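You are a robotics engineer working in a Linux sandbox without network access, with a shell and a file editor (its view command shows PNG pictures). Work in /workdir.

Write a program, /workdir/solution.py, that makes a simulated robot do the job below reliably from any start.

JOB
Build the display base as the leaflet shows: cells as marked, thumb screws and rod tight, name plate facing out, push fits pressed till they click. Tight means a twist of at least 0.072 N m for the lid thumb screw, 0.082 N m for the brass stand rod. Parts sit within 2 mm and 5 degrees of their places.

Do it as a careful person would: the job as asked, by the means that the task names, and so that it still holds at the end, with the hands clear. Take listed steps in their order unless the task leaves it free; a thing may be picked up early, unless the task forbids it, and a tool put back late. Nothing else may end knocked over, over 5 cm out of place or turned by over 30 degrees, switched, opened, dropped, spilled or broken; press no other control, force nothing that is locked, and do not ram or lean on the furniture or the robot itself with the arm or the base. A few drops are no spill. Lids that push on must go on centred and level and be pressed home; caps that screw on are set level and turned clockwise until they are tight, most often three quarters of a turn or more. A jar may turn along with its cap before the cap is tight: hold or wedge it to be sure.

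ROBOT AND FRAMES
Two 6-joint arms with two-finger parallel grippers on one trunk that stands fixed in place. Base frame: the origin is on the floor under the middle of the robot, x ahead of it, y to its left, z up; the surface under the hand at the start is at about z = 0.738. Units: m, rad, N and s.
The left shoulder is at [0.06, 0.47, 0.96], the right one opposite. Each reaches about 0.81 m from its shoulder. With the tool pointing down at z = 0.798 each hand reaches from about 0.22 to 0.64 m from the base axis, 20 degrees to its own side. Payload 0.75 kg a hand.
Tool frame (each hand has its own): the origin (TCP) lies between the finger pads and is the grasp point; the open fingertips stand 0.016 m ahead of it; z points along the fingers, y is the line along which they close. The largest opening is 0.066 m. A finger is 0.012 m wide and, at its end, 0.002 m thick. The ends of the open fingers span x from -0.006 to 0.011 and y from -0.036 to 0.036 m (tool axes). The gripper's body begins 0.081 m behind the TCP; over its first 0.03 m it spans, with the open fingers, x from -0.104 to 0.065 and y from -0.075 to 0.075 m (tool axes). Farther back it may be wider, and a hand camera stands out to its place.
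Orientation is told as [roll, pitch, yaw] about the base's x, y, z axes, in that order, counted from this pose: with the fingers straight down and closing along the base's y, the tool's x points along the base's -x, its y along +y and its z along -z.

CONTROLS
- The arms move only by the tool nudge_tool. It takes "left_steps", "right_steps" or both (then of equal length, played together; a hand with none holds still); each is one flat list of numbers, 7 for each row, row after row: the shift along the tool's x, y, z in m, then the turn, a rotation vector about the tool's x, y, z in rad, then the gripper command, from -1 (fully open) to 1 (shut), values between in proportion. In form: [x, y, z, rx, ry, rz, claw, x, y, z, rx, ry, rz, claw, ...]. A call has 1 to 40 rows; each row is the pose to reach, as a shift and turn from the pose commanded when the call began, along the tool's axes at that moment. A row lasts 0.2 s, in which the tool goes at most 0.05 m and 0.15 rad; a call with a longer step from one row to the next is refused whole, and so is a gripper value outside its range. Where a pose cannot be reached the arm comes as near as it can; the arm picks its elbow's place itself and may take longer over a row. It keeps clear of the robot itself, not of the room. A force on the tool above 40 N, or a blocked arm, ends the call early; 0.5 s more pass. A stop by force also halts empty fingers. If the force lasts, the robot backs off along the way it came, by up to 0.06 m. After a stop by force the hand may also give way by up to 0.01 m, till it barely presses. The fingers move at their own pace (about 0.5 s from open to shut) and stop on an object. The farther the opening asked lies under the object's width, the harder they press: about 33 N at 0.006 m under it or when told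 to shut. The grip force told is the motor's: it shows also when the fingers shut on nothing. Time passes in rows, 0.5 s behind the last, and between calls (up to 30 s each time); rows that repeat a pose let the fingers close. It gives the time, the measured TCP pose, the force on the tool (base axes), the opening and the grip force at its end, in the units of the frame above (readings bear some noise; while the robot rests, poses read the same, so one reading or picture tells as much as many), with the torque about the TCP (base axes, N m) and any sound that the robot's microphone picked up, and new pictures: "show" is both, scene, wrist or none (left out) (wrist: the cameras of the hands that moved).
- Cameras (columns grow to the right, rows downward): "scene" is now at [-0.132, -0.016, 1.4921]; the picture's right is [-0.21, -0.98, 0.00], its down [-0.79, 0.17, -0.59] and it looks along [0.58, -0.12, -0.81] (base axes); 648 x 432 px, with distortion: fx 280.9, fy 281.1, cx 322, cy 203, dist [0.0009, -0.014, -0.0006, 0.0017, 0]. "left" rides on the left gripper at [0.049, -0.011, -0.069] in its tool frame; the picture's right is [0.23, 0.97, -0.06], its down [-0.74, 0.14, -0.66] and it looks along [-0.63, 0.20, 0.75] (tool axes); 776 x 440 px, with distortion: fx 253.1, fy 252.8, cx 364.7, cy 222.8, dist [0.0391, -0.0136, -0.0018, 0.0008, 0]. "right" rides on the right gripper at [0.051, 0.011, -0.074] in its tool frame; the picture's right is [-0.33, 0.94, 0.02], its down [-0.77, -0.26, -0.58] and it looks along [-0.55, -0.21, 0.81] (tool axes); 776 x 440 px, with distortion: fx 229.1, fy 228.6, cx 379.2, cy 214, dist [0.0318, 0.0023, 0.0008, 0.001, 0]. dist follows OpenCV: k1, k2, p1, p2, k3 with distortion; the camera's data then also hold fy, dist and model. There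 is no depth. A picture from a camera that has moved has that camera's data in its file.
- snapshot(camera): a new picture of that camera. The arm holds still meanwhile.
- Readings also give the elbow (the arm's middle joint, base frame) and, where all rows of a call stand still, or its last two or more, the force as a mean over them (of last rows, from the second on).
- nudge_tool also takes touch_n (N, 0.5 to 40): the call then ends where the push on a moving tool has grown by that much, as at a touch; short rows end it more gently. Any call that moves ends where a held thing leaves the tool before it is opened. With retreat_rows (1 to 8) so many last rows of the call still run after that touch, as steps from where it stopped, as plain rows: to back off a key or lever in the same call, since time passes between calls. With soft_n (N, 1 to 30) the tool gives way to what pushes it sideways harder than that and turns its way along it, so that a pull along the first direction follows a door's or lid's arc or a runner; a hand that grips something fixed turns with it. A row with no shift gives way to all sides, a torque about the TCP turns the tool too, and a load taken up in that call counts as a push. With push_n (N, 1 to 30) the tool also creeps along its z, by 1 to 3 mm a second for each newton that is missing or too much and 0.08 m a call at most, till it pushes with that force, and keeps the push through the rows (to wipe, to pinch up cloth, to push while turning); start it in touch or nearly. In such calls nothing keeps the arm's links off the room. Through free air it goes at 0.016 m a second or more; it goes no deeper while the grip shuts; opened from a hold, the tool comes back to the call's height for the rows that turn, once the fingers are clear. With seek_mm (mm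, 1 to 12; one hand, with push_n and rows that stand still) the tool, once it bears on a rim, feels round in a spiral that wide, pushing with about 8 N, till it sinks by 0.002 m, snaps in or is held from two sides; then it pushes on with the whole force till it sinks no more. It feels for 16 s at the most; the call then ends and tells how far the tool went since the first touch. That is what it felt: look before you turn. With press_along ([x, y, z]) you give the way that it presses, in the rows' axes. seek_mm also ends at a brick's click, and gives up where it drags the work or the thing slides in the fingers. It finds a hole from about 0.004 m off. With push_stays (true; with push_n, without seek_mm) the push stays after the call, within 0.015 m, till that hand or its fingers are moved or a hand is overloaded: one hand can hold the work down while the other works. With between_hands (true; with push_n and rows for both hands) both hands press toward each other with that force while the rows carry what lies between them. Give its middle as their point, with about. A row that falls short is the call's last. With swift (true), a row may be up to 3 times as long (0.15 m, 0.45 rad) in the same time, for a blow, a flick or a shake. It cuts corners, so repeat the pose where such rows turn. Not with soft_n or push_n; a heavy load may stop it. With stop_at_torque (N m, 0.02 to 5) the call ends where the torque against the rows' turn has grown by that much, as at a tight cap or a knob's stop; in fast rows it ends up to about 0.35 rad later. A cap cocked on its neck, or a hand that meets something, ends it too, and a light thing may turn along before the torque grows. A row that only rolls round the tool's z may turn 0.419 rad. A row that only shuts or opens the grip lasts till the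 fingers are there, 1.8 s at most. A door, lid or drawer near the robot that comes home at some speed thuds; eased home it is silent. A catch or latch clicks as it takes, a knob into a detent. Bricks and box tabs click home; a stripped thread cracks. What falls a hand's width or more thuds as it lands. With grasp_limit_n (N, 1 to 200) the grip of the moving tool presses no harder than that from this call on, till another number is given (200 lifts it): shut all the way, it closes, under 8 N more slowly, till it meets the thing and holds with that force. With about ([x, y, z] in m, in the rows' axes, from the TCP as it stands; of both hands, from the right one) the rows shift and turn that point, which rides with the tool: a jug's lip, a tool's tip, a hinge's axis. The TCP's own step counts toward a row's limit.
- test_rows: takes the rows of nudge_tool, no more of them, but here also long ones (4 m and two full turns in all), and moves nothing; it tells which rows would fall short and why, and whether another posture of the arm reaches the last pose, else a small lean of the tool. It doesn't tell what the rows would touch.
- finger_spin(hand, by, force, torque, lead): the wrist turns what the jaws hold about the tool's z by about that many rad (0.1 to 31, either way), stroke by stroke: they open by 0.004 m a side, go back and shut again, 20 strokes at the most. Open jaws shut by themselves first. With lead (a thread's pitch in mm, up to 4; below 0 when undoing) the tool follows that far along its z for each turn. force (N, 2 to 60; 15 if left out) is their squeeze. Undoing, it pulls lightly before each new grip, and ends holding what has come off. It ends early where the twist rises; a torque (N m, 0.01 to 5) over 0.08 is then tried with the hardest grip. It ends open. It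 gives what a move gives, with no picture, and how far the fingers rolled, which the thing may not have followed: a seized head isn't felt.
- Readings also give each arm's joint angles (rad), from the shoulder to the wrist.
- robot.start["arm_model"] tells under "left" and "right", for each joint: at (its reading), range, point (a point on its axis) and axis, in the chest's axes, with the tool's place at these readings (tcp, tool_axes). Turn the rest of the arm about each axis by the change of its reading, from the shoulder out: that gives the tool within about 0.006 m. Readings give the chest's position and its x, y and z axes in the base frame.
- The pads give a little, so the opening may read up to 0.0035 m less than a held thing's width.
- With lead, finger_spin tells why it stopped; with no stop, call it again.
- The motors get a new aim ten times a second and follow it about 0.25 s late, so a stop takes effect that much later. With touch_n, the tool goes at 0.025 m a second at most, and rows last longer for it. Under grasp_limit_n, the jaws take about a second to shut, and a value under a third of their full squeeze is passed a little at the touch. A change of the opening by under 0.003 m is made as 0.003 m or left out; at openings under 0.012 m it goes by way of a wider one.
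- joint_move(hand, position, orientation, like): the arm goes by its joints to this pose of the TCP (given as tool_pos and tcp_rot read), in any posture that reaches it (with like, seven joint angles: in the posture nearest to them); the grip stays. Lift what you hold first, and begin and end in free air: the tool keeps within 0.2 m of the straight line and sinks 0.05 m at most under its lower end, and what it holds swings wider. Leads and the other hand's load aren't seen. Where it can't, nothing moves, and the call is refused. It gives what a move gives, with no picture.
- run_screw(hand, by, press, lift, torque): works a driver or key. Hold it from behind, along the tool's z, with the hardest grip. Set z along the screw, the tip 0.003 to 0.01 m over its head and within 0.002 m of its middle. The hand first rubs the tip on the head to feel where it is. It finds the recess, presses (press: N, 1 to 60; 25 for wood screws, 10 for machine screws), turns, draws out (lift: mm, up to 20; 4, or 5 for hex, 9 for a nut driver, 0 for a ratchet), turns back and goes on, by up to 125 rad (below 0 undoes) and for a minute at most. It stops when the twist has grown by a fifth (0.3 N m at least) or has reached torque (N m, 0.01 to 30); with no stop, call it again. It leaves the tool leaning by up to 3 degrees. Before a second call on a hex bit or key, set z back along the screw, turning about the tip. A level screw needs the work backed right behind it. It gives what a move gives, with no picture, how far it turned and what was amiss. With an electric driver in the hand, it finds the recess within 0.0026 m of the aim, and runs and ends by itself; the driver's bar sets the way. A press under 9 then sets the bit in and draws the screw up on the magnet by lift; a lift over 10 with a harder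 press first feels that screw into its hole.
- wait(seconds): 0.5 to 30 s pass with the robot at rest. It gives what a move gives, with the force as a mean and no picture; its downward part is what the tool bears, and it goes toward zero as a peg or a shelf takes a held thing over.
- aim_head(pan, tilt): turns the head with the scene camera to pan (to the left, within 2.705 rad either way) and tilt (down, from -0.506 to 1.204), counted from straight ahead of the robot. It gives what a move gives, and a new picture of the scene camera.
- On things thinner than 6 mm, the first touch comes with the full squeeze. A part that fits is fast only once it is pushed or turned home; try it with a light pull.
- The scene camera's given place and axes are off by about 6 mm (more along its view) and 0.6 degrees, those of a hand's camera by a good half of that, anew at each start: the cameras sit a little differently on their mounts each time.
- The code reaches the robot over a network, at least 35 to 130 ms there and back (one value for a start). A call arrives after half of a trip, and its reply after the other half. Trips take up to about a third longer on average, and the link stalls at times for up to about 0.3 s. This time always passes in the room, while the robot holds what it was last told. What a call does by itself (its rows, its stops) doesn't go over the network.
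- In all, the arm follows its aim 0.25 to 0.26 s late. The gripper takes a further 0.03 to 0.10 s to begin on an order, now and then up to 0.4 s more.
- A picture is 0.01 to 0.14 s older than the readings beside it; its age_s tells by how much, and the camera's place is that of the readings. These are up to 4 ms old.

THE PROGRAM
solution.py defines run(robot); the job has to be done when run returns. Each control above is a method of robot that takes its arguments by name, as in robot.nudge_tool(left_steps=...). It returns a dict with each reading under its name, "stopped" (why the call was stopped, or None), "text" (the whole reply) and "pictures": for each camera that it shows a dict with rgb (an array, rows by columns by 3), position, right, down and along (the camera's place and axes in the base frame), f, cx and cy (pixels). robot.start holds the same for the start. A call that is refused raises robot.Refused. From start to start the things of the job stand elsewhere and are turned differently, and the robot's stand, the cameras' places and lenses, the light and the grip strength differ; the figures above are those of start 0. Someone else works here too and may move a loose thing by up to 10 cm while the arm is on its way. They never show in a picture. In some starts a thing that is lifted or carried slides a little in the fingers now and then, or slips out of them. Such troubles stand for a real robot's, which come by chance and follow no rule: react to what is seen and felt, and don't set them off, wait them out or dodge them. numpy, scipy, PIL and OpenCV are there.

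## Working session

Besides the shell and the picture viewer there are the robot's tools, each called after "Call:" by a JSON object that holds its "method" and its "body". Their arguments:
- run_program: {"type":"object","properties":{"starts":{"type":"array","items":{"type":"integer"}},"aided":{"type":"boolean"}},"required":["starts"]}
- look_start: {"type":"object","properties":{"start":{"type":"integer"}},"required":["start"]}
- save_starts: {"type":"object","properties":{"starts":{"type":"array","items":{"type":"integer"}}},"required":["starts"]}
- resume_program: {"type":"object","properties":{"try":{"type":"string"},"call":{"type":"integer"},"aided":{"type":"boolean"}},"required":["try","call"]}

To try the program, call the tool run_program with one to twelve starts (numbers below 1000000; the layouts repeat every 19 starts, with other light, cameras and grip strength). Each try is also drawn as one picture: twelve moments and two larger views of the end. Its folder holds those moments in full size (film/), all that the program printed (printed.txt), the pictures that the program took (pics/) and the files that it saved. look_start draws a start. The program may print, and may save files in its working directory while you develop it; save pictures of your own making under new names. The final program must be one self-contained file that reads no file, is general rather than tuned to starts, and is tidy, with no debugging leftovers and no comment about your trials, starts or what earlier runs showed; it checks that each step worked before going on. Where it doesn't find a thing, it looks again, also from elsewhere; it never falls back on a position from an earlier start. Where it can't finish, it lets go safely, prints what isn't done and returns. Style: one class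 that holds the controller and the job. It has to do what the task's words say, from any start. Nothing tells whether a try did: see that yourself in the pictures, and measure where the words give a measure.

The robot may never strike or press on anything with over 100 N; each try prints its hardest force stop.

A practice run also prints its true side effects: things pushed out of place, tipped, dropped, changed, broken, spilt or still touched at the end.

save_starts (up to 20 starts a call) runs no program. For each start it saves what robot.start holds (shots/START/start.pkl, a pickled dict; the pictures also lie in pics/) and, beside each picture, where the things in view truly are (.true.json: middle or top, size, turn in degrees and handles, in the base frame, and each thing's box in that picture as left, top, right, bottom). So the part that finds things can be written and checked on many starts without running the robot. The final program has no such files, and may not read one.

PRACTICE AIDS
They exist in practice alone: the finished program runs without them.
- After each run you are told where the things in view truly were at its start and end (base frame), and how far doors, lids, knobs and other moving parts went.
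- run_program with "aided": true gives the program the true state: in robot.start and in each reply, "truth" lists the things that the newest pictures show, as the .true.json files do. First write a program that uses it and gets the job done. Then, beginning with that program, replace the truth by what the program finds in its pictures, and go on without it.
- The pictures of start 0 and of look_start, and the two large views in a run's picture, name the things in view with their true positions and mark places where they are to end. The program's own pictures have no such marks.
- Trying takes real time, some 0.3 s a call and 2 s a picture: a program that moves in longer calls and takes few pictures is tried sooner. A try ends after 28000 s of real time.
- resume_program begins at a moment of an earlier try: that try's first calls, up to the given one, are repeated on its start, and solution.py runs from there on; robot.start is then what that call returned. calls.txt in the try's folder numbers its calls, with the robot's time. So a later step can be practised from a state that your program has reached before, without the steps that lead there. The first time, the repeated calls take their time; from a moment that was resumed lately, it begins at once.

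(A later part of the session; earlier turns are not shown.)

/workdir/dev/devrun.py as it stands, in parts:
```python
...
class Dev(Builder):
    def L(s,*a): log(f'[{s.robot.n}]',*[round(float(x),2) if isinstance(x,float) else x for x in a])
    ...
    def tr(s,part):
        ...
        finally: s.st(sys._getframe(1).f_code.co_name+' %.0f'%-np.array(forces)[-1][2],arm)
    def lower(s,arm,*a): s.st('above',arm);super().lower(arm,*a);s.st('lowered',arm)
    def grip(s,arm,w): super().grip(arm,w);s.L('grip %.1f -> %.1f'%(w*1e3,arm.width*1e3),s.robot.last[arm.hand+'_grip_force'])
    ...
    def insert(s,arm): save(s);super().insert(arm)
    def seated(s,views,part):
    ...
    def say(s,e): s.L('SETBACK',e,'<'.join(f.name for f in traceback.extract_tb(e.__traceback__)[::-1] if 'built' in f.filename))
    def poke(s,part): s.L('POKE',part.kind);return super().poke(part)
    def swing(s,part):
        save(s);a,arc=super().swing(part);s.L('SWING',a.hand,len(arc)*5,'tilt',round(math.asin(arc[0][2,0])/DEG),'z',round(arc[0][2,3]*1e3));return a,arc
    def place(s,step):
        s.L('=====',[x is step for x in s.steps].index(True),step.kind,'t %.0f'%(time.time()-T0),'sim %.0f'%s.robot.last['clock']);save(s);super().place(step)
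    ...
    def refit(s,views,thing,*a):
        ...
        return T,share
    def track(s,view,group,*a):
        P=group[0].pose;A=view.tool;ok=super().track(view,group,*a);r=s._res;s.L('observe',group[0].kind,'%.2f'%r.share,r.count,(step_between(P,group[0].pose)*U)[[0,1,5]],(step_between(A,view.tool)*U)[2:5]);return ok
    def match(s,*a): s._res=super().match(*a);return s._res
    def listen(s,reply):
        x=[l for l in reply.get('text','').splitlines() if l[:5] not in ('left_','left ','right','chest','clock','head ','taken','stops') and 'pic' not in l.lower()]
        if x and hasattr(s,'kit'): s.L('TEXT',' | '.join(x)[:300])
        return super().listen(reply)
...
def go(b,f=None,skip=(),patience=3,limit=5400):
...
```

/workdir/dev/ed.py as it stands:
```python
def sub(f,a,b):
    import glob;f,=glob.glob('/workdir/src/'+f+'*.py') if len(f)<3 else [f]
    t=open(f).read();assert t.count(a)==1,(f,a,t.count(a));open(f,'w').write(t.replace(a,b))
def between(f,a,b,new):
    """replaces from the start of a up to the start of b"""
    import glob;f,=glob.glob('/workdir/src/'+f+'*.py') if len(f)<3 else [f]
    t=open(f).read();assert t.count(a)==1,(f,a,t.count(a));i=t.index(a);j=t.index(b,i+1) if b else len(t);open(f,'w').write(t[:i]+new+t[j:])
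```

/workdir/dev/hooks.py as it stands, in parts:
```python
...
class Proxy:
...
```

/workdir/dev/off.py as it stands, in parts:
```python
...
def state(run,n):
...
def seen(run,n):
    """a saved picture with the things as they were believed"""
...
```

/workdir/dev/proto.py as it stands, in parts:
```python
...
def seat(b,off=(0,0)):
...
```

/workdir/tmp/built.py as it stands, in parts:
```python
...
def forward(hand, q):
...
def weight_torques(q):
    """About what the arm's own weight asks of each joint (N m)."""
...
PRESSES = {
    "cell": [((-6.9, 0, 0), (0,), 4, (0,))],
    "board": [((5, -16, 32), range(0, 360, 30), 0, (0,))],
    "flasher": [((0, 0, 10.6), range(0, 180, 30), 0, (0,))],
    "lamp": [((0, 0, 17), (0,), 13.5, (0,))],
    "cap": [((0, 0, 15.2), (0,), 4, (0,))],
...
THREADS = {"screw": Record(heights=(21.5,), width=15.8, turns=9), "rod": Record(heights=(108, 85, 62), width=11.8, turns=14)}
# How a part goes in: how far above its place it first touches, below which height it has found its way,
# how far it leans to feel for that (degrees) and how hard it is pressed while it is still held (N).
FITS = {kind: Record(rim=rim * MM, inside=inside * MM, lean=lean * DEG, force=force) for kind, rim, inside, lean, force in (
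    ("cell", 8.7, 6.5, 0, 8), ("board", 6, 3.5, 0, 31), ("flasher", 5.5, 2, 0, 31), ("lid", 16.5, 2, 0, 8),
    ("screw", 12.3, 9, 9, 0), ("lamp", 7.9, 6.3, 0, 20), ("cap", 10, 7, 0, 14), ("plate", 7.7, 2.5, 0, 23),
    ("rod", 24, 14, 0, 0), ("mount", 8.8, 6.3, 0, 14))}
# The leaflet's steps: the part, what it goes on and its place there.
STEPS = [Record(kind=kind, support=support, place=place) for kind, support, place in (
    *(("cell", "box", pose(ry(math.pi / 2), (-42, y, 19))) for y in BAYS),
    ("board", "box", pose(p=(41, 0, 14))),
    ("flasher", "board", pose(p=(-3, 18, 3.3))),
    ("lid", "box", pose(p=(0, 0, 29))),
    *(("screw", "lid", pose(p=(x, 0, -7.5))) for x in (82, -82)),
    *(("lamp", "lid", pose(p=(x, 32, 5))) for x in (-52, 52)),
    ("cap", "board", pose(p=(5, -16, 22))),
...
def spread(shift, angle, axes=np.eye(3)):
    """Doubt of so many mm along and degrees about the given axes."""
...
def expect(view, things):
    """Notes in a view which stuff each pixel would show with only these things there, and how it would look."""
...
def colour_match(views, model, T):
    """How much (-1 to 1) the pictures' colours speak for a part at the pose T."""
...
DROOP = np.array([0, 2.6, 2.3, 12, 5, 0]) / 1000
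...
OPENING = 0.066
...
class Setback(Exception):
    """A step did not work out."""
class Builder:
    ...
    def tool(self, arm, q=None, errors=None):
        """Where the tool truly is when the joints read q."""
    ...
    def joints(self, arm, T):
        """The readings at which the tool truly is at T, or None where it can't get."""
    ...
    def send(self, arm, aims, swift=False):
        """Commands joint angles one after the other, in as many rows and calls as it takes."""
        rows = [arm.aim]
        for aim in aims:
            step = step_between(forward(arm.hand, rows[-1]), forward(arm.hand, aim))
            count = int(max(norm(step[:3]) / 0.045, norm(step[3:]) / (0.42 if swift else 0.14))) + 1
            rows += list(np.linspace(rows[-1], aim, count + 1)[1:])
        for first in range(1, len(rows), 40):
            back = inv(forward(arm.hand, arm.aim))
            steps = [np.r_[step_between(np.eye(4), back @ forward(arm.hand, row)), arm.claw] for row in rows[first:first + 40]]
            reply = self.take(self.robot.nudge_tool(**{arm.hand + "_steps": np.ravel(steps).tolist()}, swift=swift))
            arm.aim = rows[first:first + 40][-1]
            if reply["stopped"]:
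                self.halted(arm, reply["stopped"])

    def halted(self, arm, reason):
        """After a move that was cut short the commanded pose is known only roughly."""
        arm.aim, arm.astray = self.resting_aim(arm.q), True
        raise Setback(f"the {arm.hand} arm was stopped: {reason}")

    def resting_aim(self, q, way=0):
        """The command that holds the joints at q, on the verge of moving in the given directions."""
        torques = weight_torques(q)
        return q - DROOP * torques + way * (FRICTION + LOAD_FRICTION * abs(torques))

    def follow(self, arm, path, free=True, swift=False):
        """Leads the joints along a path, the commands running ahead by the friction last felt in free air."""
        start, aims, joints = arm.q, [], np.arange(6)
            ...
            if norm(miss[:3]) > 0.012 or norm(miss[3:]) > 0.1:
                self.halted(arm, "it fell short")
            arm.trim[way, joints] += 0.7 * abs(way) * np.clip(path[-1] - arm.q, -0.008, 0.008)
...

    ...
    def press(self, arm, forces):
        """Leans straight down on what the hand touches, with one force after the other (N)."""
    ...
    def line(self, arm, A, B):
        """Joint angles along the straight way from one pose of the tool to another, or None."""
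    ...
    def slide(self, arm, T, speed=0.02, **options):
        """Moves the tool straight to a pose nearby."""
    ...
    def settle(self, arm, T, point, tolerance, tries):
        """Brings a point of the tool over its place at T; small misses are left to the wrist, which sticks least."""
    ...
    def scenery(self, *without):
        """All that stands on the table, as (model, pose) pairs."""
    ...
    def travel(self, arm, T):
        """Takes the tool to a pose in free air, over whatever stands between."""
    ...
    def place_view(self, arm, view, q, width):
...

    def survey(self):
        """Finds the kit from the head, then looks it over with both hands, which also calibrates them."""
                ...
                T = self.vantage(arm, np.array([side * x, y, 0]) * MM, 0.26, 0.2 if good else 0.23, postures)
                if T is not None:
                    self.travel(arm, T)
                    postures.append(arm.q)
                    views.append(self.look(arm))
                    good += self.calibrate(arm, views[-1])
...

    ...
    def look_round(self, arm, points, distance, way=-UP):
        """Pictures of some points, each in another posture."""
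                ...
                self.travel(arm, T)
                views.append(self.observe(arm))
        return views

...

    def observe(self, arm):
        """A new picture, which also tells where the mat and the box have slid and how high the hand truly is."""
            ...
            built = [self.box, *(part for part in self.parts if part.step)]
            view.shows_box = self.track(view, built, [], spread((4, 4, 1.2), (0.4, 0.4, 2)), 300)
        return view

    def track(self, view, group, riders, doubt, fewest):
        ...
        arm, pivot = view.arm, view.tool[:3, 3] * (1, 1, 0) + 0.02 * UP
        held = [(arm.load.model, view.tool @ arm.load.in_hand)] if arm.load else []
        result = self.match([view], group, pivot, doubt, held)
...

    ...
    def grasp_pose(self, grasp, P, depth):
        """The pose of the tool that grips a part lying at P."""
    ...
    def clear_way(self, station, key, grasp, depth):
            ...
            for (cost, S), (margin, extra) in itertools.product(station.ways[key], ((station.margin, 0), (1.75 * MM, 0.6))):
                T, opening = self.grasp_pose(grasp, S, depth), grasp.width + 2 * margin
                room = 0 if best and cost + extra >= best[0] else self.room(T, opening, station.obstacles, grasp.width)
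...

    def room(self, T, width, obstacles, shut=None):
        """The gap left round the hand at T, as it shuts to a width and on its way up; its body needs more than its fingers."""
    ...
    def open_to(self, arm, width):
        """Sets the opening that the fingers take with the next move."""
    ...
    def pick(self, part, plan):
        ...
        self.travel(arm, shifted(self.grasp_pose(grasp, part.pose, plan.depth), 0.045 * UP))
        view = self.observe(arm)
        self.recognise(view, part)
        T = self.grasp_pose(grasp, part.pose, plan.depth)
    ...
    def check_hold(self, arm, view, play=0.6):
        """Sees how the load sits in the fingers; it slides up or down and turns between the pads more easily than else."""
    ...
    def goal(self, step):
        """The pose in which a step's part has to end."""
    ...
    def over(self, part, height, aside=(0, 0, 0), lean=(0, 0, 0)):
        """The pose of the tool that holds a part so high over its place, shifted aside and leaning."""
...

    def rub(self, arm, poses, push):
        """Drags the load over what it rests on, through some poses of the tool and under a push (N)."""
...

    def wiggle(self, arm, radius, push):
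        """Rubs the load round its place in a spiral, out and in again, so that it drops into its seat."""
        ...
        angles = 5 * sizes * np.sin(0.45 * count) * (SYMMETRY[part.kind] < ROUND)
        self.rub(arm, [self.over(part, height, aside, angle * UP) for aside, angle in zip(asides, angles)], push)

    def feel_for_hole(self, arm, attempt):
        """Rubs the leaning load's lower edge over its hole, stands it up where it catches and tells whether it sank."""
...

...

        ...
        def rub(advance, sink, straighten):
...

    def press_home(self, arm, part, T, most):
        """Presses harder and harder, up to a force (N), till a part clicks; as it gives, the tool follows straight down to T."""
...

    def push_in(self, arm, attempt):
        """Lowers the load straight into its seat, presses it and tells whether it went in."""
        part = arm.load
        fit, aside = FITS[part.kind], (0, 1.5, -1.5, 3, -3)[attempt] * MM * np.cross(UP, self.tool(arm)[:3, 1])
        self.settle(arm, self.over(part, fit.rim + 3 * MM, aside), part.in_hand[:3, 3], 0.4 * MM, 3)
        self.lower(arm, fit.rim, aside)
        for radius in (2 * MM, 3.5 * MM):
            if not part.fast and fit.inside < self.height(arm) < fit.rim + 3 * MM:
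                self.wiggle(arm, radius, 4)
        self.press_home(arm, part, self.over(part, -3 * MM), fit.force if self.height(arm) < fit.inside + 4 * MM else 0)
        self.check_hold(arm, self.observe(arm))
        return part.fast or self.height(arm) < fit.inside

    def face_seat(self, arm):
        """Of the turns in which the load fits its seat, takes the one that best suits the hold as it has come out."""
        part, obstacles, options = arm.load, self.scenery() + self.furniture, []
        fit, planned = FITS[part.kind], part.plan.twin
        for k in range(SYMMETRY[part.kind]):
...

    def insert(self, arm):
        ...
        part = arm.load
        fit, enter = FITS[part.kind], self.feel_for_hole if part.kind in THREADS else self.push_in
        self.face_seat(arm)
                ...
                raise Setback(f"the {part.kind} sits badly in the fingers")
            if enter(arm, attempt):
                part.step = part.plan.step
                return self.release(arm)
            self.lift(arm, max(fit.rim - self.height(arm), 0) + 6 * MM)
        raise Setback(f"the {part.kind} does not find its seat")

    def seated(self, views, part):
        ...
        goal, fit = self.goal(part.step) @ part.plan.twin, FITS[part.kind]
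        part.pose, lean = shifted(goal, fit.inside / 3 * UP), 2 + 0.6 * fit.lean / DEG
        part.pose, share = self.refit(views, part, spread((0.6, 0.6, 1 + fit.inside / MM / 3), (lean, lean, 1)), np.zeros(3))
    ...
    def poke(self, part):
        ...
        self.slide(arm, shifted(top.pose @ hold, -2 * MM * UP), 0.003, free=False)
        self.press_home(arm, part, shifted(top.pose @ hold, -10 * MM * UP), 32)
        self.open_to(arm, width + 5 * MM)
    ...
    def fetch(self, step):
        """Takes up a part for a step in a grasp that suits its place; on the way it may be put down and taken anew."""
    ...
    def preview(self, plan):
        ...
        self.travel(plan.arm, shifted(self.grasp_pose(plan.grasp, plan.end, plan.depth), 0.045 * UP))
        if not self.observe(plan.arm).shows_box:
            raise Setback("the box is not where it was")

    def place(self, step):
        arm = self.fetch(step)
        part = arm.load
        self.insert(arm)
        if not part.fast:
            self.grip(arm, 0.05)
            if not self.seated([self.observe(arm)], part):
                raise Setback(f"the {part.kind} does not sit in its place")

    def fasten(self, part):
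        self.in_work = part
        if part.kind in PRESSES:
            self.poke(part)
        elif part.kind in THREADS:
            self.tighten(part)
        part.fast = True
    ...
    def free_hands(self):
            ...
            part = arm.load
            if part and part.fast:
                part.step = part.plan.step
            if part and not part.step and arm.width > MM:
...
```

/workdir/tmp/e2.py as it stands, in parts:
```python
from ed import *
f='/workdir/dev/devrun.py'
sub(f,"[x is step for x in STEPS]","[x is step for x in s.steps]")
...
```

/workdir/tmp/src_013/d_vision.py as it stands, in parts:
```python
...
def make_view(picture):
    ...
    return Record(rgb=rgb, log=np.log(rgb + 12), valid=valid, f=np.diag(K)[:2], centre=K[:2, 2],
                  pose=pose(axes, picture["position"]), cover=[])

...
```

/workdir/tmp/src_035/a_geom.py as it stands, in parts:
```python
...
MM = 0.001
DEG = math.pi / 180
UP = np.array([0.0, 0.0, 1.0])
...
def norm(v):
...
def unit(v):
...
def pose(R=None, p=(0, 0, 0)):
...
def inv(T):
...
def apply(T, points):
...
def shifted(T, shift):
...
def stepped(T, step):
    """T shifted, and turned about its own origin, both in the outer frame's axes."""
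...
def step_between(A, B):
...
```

```bash
cd /workdir && export OMP_NUM_THREADS=1 OPENBLAS_NUM_THREADS=1; head -30 src/a_geom.py; PYTHONPATH=dev python - <<'E'
from ed import *
between('c',"# How a part goes in:","# The leaflet's steps",'''# How a part goes in: how far above its place it first touches, below which height it has found its way,
# and how hard it is pressed while it is still held (N).
FITS = {kind: Record(rim=rim * MM, inside=inside * MM, force=force) for kind, rim, inside, force in (
    ("cell", 8.7, 6.5, 8), ("board", 6, 3.5, 26), ("flasher", 5.5, 2, 26), ("lid", 16.5, 2, 5), ("screw", 12.3, 9, 0),
    ("lamp", 7.9, 6.3, 20), ("cap", 10, 7, 14), ("plate", 7.7, 2.5, 10), ("rod", 24, 14, 0), ("mount", 8.8, 6.3, 14))}
# How a close fit is dragged in: the height at which its lower edge touches, how far it leans (degrees),
# from where to where it is dragged, and in which of its own directions that can be done.
DRAGS = {kind: Record(level=level * MM, lean=lean * DEG, start=start * MM, end=end * MM, ways=unit(np.array(ways)))
         for kind, level, lean, start, end, ways in (
    ("lid", 8.3, 2, -1.5, 5, ((3, 5), (-3, 5), (3, -5), (-3, -5))),
    ("screw", 12.5, 8, -2.5, 1, ((-1, 0), (1, 0), (-1, 0), (0, 1), (0, -1))),
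    ("plate", 10.2, 4, -2, 3, ((1, 0), (-1, 0))),
    ("rod", 24.6, 8, -2.5, 1, ((1, 0), (0, 1), (1, 0), (0, -1), (-1, 0))))}
''')
between('q',"    def lower(","    def rub(",'''    def level_in_seat(self, part, P, slack):
        """Whether no corner of a part at P is left on the rim of its seat; for a push fit, its click tells that."""
        home = self.goal(part.plan.step) @ part.plan.twin
        rise = (apply(P, part.model.frame) - apply(home, part.model.frame))[:, 2].max()
        return part.kind in PRESSES or rise < FITS[part.kind].inside + slack

    def entered(self, arm):
        """Whether the load has found its way into its seat."""
        part, offset = arm.load, self.offset(arm)
        return part.fast or (norm(offset[:2]) < 8 * MM and offset[2] < FITS[part.kind].inside
                             and self.level_in_seat(part, self.tool(arm) @ part.in_hand, 1.5 * MM))

    def lower(self, arm, height, aside=(0, 0, 0)):
        """Feels the way down from a height in short steps, till the load rests on something."""
        while height > -2 * MM:
            self.slide(arm, self.over(arm.load, height - 4.5 * MM, aside), 0.002, free=False)
            if self.height(arm) > height - 2 * MM:
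                return
            height = self.height(arm)

''')
between('q',"    def feel_for_hole(","    def press_home(",'''        if self.height(arm) < height - 1.5 * MM:
            self.lower(arm, self.height(arm))

    def drag_in(self, arm, attempt):
        """Sets the load down leaning, drags its lower edge into the opening and stands it up there."""
        part, drag, obstacles = arm.load, DRAGS[arm.load.kind], self.scenery() + self.furniture
        level, ramp = drag.level * self.scale, np.linspace(0, 1, 17)

        def leaning(way, ahead, height, sideways=0.0, share=1.0):
            across = np.cross(UP, way)
            return self.over(part, height, ahead * way + sideways * across, share * drag.lean * across)

        def shortfall(way):
            T = leaning(way, 0, level - 3 * MM)
            reached = self.line(arm, leaning(way, 2 * drag.start, level + 5 * MM), T)
            return max(-self.room(T, arm.width, obstacles), 0) if reached else math.inf

        ways = drag.ways @ (self.tool(arm) @ part.in_hand)[:3, :2].T
        ways = np.roll(ways, -attempt, 0) if part.kind in THREADS else ways[np.argsort(ways[:, 2])]
        way = min(unit(ways * (1, 1, 0)), key=shortfall)
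        self.settle(arm, leaning(way, drag.start, level + 2.5 * MM), part.in_hand[:3, 3], 0.4 * MM, 3)
        self.slide(arm, leaning(way, drag.start, level - 1.5 * MM), 0.002, free=False)
        for first, last, righting in ((drag.start, drag.end, 0), (drag.end, drag.end / 2, 1)):
            height = self.height(arm)
            self.rub(arm, [leaning(way, first + k * (last - first), height, 1.5 * MM * math.sin(4 * math.pi * k), 1 - k * righting)
                           for k in ramp], 2)
        self.lower(arm, self.height(arm))

    def thread_in(self, arm, attempt):
        """Brings a threaded load into its hole, down to where the thread begins."""
        fit = FITS[arm.load.kind]
        self.drag_in(arm, attempt)
        if 0.7 * fit.inside < self.height(arm) < fit.rim + (3 if attempt > 1 else -2) * MM:
            self.wiggle(arm, 2 * MM, 2)
        self.press(arm, [2, 1])

''')
sub('q',"for aside, angle in zip(asides, angles)], push)\n\n","for aside, angle in zip(asides, angles)], push)\n")
between('q',"    def push_in(","    def face_seat(",'''    def push_in(self, arm, attempt):
        """Lowers the load straight onto its seat, helps it off the rim and presses it."""
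        part = arm.load
        fit, aside = FITS[part.kind], (0, 1.5, -1.5, 3, -3)[attempt] * MM * np.cross(UP, self.tool(arm)[:3, 1])
        self.settle(arm, self.over(part, fit.rim + 3 * MM, aside), part.in_hand[:3, 3], 0.4 * MM, 3)
        self.lower(arm, fit.rim, aside)
        for radius in (2 * MM, 3.5 * MM):
            if part.fast or not fit.inside < self.height(arm) < fit.rim + 3 * MM:
                break
            if part.kind in DRAGS and self.height(arm) < DRAGS[part.kind].level + 2 * MM:
                self.check_hold(arm, self.observe(arm))
                self.drag_in(arm, attempt)
            else:
                self.wiggle(arm, radius, 4)
        self.press_home(arm, part, self.over(part, -3 * MM), fit.force if self.height(arm) < fit.inside + 4 * MM else 0)

''')
sub('q',"self.feel_for_hole if","self.thread_in if")
sub('q',"""            if enter(arm, attempt):
                part.step""","""            enter(arm, attempt)
            self.check_hold(arm, self.observe(arm))
            if self.entered(arm):
                part.step""")
between('q',"        part.pose, lean = shifted(goal","    def poke(",'''        part.pose, lean = shifted(goal, fit.inside / 3 * UP), 7 if part.kind in ("screw", "plate") else 2
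        part.pose, share = self.refit(views, part, spread((0.6, 0.6, 1 + fit.inside / MM / 3), (lean, lean, 1)), np.zeros(3))
        miss = step_between(goal, part.pose)
        for view in views:
            expect(view, self.scenery(part))
        return (share > 0.5 and norm(miss[:2]) < 2.5 * MM and miss[2] < fit.inside + MM
                and self.level_in_seat(part, part.pose, 2.5 * MM) and colour_match(views, part.model, part.pose) > -0.4)

''')
sub('q',"-10 * MM * UP), 32)","-10 * MM * UP), 28)")
between('m','''            if reply["stopped"]:''',"    def resting_aim(",'''            if reply["stopped"]:
                self.halted(self.arms.values(), f"the {arm.hand} arm was {reply['stopped']}")

    def halted(self, arms, reason):
        """After a move that was cut short the commanded poses are known only roughly."""
        for arm in arms:
            arm.aim, arm.astray = self.resting_aim(arm.q), True
        raise Setback(reason)

''')
sub('m','''self.halted(arm, "it fell short")''','''self.halted([arm], f"the {arm.hand} arm fell short")''')
sub('o',"T, opening = self.grasp_pose(grasp, S, depth), grasp.width + 2 * margin","T, opening = self.grasp_pose(grasp, S, depth), max(grasp.width + 2 * margin, 0 if extra else 13 * MM)")
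sub('n','''            view.shows_box = self.track(view, built, [], spread((4, 4, 1.2), (0.4, 0.4, 2)), 300)
        return view
''','''            doubt = spread((4, 4, 1.2), (0.4, 0.4, 2))
            result = self.track(view, built, [], doubt, 300)
            if result.share < 0.6 and result.count > 200 and self.find_again(view, built):
                result = self.track(view, built, [], doubt, 200)
            if result.share < 0.45 and result.count > 300:
                raise Setback("the box is not where it was")
        return view

    def find_again(self, view, group):
        """Searches a picture widely for the box and all that is built into it."""
        pivot, finds = pose(p=self.box.pose[:3, 3]), []
        for step in self.random.normal(size=(30, 6)) @ spread((25, 25, 0), (0, 0, 9)) * np.linspace(0.5, 2, 30)[:, None]:
            move = stepped(pivot, step) @ inv(pivot)
            result = fit([view], [(thing.model, move @ thing.pose) for thing in group], self.scenery(*group) + self.held(view),
                         apply(move, pivot[:3, 3]), spread((12, 12, 0), (0, 0, 6)))
            finds.append(Record(share=result.share * (result.count > 200), move=result.move @ move))
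        best = max(finds, key=lambda find: find.share)
        for thing in group if best.share > 0.65 else ():
            thing.pose = best.move @ thing.pose
        return best.share > 0.65

    def held(self, view):
        load = view.arm.load
        return [(load.model, view.tool @ load.in_hand)] if load else []
''')
between('n','''        held = [(arm.load.model, view.tool''',"    def match(",'''        result = self.match([view], group, pivot, doubt, self.held(view))
        if result.share >= 0.6 and result.count >= fewest:
            step = step_between(pose(p=pivot), result.move @ pose(p=pivot))
            slid = stepped(pose(p=pivot), step * (1, 1, 0, 0, 0, 1)) @ pose(p=-pivot)
            for thing in (*group, *riders):
                thing.pose = slid @ thing.pose
            arm.fix = slid @ inv(result.move) @ arm.fix
            self.place_view(arm, view, view.q, view.width)
        return result

''')
sub('n','''                if T is not None:
                    self.travel(arm, T)
                    postures.append''','''                if self.reach(arm, T):
                    postures.append''')
sub('n','''            if T is not None:
                arm.claw = -1.0
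                self.travel(arm, T)
                views.append''','''            if self.reach(arm, T):
                views.append''')
sub('n','''    def survey(self):''','''    def reach(self, arm, T):
        """Tries to take the open hand to a vantage point."""
        if T is None:
            return False
        try:
            self.open_to(arm, OPENING)
            self.travel(arm, T)
        except Setback as setback:
            self.say(setback)
            return False
        return True

    def survey(self):''')
sub('s','''        if not self.observe(plan.arm).shows_box:
            raise Setback("the box is not where it was")
''','''        self.observe(plan.arm)
''')
between('s',"    def place(","    def fasten(",'''    def place(self, step):
        """Puts a part into its seat, and sees that it has stayed there unless it clicked."""
        arm = self.fetch(step)
        part = arm.load
        self.insert(arm)
        part.pose = self.goal(step) @ part.plan.twin
        if not part.fast:
            self.grip(arm, 0.05)
            views = [self.observe(arm)]
            if part.kind == "plate":
                views += self.look_round(arm, [part.pose[:3, 3]], 0.14, unit(part.pose[:3, 1] - UP))
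            if not self.seated(views, part):
                raise Setback(f"the {part.kind} does not sit in its place")

''')
sub('s',"            if part and part.fast:\n","            if part and part.plan.final and self.entered(arm):\n")
t=open('dev/devrun.py').read()
a=t.index("    def track(");b=t.index("    def match(")
t=t[:a]+'''    def track(s,view,group,*a):
        P=group[0].pose;A=view.tool;r=super().track(view,group,*a);s.L('observe',group[0].kind,'%.2f'%r.share,r.count,(step_between(P,group[0].pose)*U)[[0,1,5]],(step_between(A,view.tool)*U)[2:5]);return r
    def find_again(s,*a): P=s.box.pose;r=super().find_again(*a);s.L('AGAIN',r,(step_between(P,s.box.pose)*U)[[0,1,5]]);return r
    def entered(s,arm):
        r=super().entered(arm);p=arm.load;s.L('ENTERED',r,step_between(s.goal(p.plan.step)@p.plan.twin,s.tool(arm)@p.in_hand)*U,s.tr(p));return r
'''+t[b:]
open('dev/devrun.py','w').write(t)
E
grep -n "shows_box\|\.lean" src/*.py; cat dev/mock.py | head -60; cat dev/hooks.py; cat dev/short.py
```

```text
"""Builds the display base with two soft arms, guided by their hand cameras.

Every thing has a small solid model. Fitting its edges to a picture tells where the
hand truly is, where a loose part lies and how a held part sits in the fingers.
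"""
import copy
import itertools
import math
import re
from types import SimpleNamespace as Record

import cv2
import numpy as np
from scipy import ndimage
from scipy.linalg import block_diag
from scipy.spatial import ConvexHull
from scipy.spatial.transform import Rotation

MM = 0.001
DEG = math.pi / 180
UP = np.array([0.0, 0.0, 1.0])


# ---------------------------------------------------------------- poses

def rx(a):
    c, s = math.cos(a), math.sin(a)
    return np.array([[1, 0, 0], [0, c, -s], [0, s, c]])


src/d_vision.py:15:                  pose=pose(axes, picture["position"]), cover=[], shows_box=False)
src/q_seat.py:64:            return self.over(part, height, ahead * way + sideways * across, share * drag.lean * across)
from hooks import *
NAMES={'base lid':'lid','name plate':'plate','battery cell':'cell','dimmer board':'board','flasher module':'flasher','lid thumb screw':'screw','dimmer cap':'cap','uplight lamp':'lamp','brass stand rod':'rod','hull mount':'mount'}
def truths(st):
    L=[]
    for c in ('scene','left','right'):
        for t in json.load(open(f'/workdir/shots/{st%19}/pics/000_{c}.true.json'))['things']:
            if not any(t['name']==u['name'] and t['centre']==u['centre'] for u in L): L.append(t)
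    return L
def true_kit(m,L):
    tr={t['name']:t for t in L};b=tr['display base box']
    return m.pose(m.rz(b['yaw']*m.DEG),(*b['centre'][:2],b['foot_top_z'][0])),tr['display base board']['size'][0]/.8
def true_parts(m,L,s):
    K,_=true_kit(m,L);out=[];np=m.np
    for t in L:
        k=NAMES.get(t['name'])
        if not k: continue
        mod=m.solid(m.PART_SHAPES[k],s);R=m.rz(t['yaw']*m.DEG)
        if k=='cell': R=R@m.ry(np.pi/2)
        elif t['tilt']>50: R=R@m.rz(np.pi/2)@m.ry(np.pi/2)
        out.append(m.Record(kind=k,model=mod,pose=m.inv(K)@m.pose(R,t['centre'])@m.pose(p=-(mod.low+mod.high)/2),tilt=t['tilt'],seat=None))
    return out
def mock(m,st):
    L=truths(st);b=m.Builder(m.Record(start=pickle.load(open(f'/workdir/shots/{st}/start.pkl','rb'))));b.kit,s=true_kit(m,L);b.set_scale(s)
    b.parts=true_parts(m,L,s);v=m.make_view(b.robot.start['pictures']['scene']);b.furniture=m.find_leaflet(m.moved_view(v,m.inv(m.find_kit(v)[0])));return b
def load_run(m,run,name='survey'):
    np=m.np;b=m.Builder.__new__(m.Builder);d=pickle.load(open(f'/workdir/runs/{run}/state_{name}.pkl','rb'));d.pop('_truth');vars(b).update(d);b.set_scale(b.scale)
    V=pickle.load(open(f'/workdir/runs/{run}/views.pkl','rb'))
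    for v in V: v.rgb=v.rgb.astype(np.float32);v.log=np.log(v.rgb+12);v.arm=b.arms[v.arm]
    return b,V

def survey_run(st): return {0:'007',13:'007'}.get(st,'011' if st<10 else '012')+f'_start{st}'
def layout(m,st):
    b,V=load_run(m,survey_run(st));L=truths(st);K,s=true_kit(m,L);return b,V,true_parts(m,L,s),s
"""development wrapper: builds the sources, logs calls, saves and restores the controller state"""
import glob,sys,time,pickle,os,types,json,traceback
os.environ['OMP_NUM_THREADS']=os.environ['OPENBLAS_NUM_THREADS']='1'
def source(): return ''.join(open(f).read() for f in sorted(glob.glob('/workdir/src/*.py')))
def module(path=None):
    m=types.ModuleType('built');sys.modules['built']=m;t=source();path=path or '/workdir/tmp/built.py';open(path,'w').write(t)
    exec(compile(t,path,'exec'),m.__dict__);m.cv2.setNumThreads(1);m.np.set_printoptions(precision=2,suppress=True,linewidth=200);return m
class Proxy:
    def __init__(s,robot,n=0): s._r=robot;s.n=n;s.start=robot.start;s.Refused=robot.Refused;s.truth={};s.last=robot.start;s.wall=0;s.note(robot.start)
    def note(s,r):
        t=r.get('truth')
        if t:
            s.seen=t if isinstance(t,list) else t['things']
            for x in (t if isinstance(t,list) else t['things']):
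                if 'size' in x:
                    L=s.truth.setdefault(x['name'],[]);L[:]=[u for u in L if sum((a-b)**2 for a,b in zip(u['centre'],x['centre']))>.01**2]+[x]
    def __getattr__(s,k):
        f=getattr(s._r,k)
        def g(**kw):
            t=time.time()
            try: r=f(**kw)
            finally: s.n+=1;s.wall+=time.time()-t
            s.note(r)
            if 'left_width' in r: s.last=r
            s.reply=r
            return r
        return g
def log(*a):
    with open('log.txt','a') as f: print(*a,file=f)
def save(b,name=None):
    d={k:v for k,v in vars(b).items() if k!='robot'};d['_truth']=b.robot.truth
    pickle.dump(d,open(f'state_{name or b.robot.n}.pkl','wb'));log('saved',b.robot.n)
def restore(cls,robot,path,n):
    b=cls.__new__(cls);d=pickle.load(open(path,'rb'));b.robot=Proxy(robot,n);b.robot.truth=d.pop('_truth');vars(b).update(d);return b
"""short.py RUN kind [regex]: one line per pick/poke with compact offsets"""
import sys,re
run,kind=sys.argv[1:3];on=False;out=''
for l in open(f'/workdir/runs/{run}/log.txt'):
    l=re.sub(r' +',' ',l).replace('[ ','[').replace(' ]',']').replace('. ',' ').replace('.]',']').strip();w=l.split()
    if len(w)<2: continue
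    if w[1]=='=====': on=w[3]==kind;continue
    if not on: continue
    if w[1]=='>>' and w[2] not in('above','press','twist'):
        v=re.search(r'\[(\S+) (\S+) ([^ \]]+)',l[7:]);f=re.search(r'F \[(.*?)\]',l).group(1).split()
        out+=' %s(%s,%s,%s)'%({'press_home':w[3],'rub':'r','lowered':'L'}.get(w[2],w[2]),*v.groups())+('F%.0f/%.0f'%(float(f[2]),(float(f[0])**2+float(f[1])**2)**.5) if len(sys.argv)>3 else '')
    elif w[1]=='PICK': out+='\n'+w[0]+' PICK '+w[3][0]+' '+w[6]+' '+re.search(r'tilt \[.*?\]',l).group(0)
    elif w[1]=='POKE': out+='\n  '+w[0]+' POKE'
    elif w[1] in('BEFORE','AFTER','SEATED'):
        m=re.search(r'TRUE \[(.*?)\].*tilt (\d+)',l);out+=' <%s%s>'%(w[2] if w[1]=='SEATED' else '',' z%s t%s'%(m.group(1).split()[2],m.group(2)) if m else '')
    elif w[1]=='TEXT' and 'heard' in l: out+=' '+re.search(r'heard: (\w+)',l).group(1).upper()
    elif w[1] in('SETBACK','GIVE','REPLAN'): out+=' !!'+re.sub(r'stopped in row.*?hand\):','',' '.join(w[1:]))[:70]
print('==',run,out)
```

```bash
cd /workdir && export OMP_NUM_THREADS=1 OPENBLAS_NUM_THREADS=1; PYTHONPATH=dev python - <<'E'
from ed import *
sub('d',", cover=[], shows_box=False)",", cover=[])")
sub('n',"def observe(self, arm):","def observe(self, arm, needs_box=True):")
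sub('n',"if result.share < 0.45 and result.count > 300:","if needs_box and result.share < 0.45 and result.count > 300:")
sub('n',"views.append(self.observe(arm))","views.append(self.observe(arm, needs_box=False))")
sub('p',"view = self.observe(arm)\n        self.recognise","view = self.observe(arm, needs_box=False)\n        self.recognise")
E
cat > tmp/w3.py <<'E'
# dry run of the new insertion code against a robot that just follows its commands
import sys;sys.path.insert(0,'/workdir/dev')
from off import *
for run,kind in (('035_start19','lid'),('035_start19','screw'),('035_start19','plate'),('035_start19','rod')):
    for n in sorted(int(f.split('_')[-1][:-4]) for f in glob.glob(f'runs/{run}/state_[0-9]*.pkl')):
        b=state(run,n);A=[a for a in b.arms.values() if a.load and a.load.kind==kind]
        if A: break
    arm=A[0];p=arm.load
    def send(arm,aims,swift=False):
        q=aims[-1]
        for _ in range(4): q=aims[-1]+DROOP*weight_torques(q)
        arm.q=q;arm.read=forward(arm.hand,q);arm.aim=aims[-1];print('  ',len(aims),(b.offset(arm)*1e3).round(1),end='')
    b.send=send;b.face_seat(arm);arm.q=b.joints(arm,b.over(p,FITS[kind].rim+.006));print(kind,'tool x',b.tool(arm)[:3,0])
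    b.thread_in(arm,0) if kind in THREADS else b.drag_in(arm,0);print(b.entered(arm))
b=state('035_start30',184);v=seen('035_start30',164);v.arm=b.arms[v.arm];b.look=lambda a:v;P=b.box.pose;b.observe(v.arm);print(step_between(P,b.box.pose)*U)
b=state('035_start19',466);v=seen('035_start19',466);v.arm=b.arms[v.arm];p=[p for p in b.parts if p.kind=='plate'][0];print(b.seated([v],p),step_between(b.goal(p.step),p.pose)*U)
E
python tmp/w3.py
cat > solution.py <<'E'
import sys; sys.path.insert(0,'/workdir/dev')
from devrun import *
def run(robot): go(Dev(Proxy(robot)),patience=3,limit=5400)
E
```

```text
lid tool x [ 0.71 -0.71  0.01]
   5 [-2.6  1.8 18.4]   4 [1.  0.7 2.8]   4 [-2.1  2.4 17.8]   7 [-0.1  1.   0.1]   18 [ 4.3 -2.6  3. ]   18 [ 4.6 -3.3 -9.4]TrueTraceback (most recent call last):
  File "/workdir/tmp/w3.py", line 8, in <module>
    arm=A[0];p=arm.load
        ~^^^
IndexError: list index out of range
```

```bash
cd /workdir && export OMP_NUM_THREADS=1 OPENBLAS_NUM_THREADS=1; sed -i "s/('035_start19','screw')/('034_start20','screw')/;s/('035_start19','rod')/('034_start20','rod')/" tmp/w3.py; python tmp/w3.py | cut -c1-150
```

```text
lid tool x [ 0.71 -0.71  0.01]
   5 [-2.6  1.8 18.4]   4 [1.  0.7 2.8]   4 [-2.1  2.4 17.8]   7 [-0.1  1.   0.1]   18 [ 4.3 -2.6  3. ]   18 [ 4.6 -3.3 -9.4]True
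screw tool x [ 0.84 -0.22 -0.49]
   8 [ 0.3 -3.   6.3]   5 [-5.1  4.1 23.4]   5 [-1.1 -1.9  8.8]   4 [-3.7  3.3 16.4]   18 [ 0.9  0.9 14.4]   18 [-1.9 -0.5 12.3]   4 [ 0.8 -1.6  4.1] 
plate tool x [ 0.99 -0.14  0.  ]
   6 [-2.4  1.7 20. ]   4 [-2.5 -2.   5. ]   4 [-2.8  1.6 19.3]   7 [-2.2 -0.4  2.4]   18 [ 5.2 -1.9 -9.4]   18 [  4.3  -1.5 -21.5]True
rod tool x [-0.51 -0.5  -0.7 ]
   8 [ 2.2 -0.3 36.2]   5 [ 1.5 -4.5 17. ]   5 [ 2.8 -0.6 35.8]   8 [ 0.9 -3.3 13.6]   18 [-0.3 -2.5 15.3]   18 [-1.3 -2.9 16.7]   4 [-1.7 -0.2  2.8] 
[-26.59   1.09   0.     0.     0.    -3.31]
True [ 0.49  0.54  1.36  1.35 -0.48  1.03]
```

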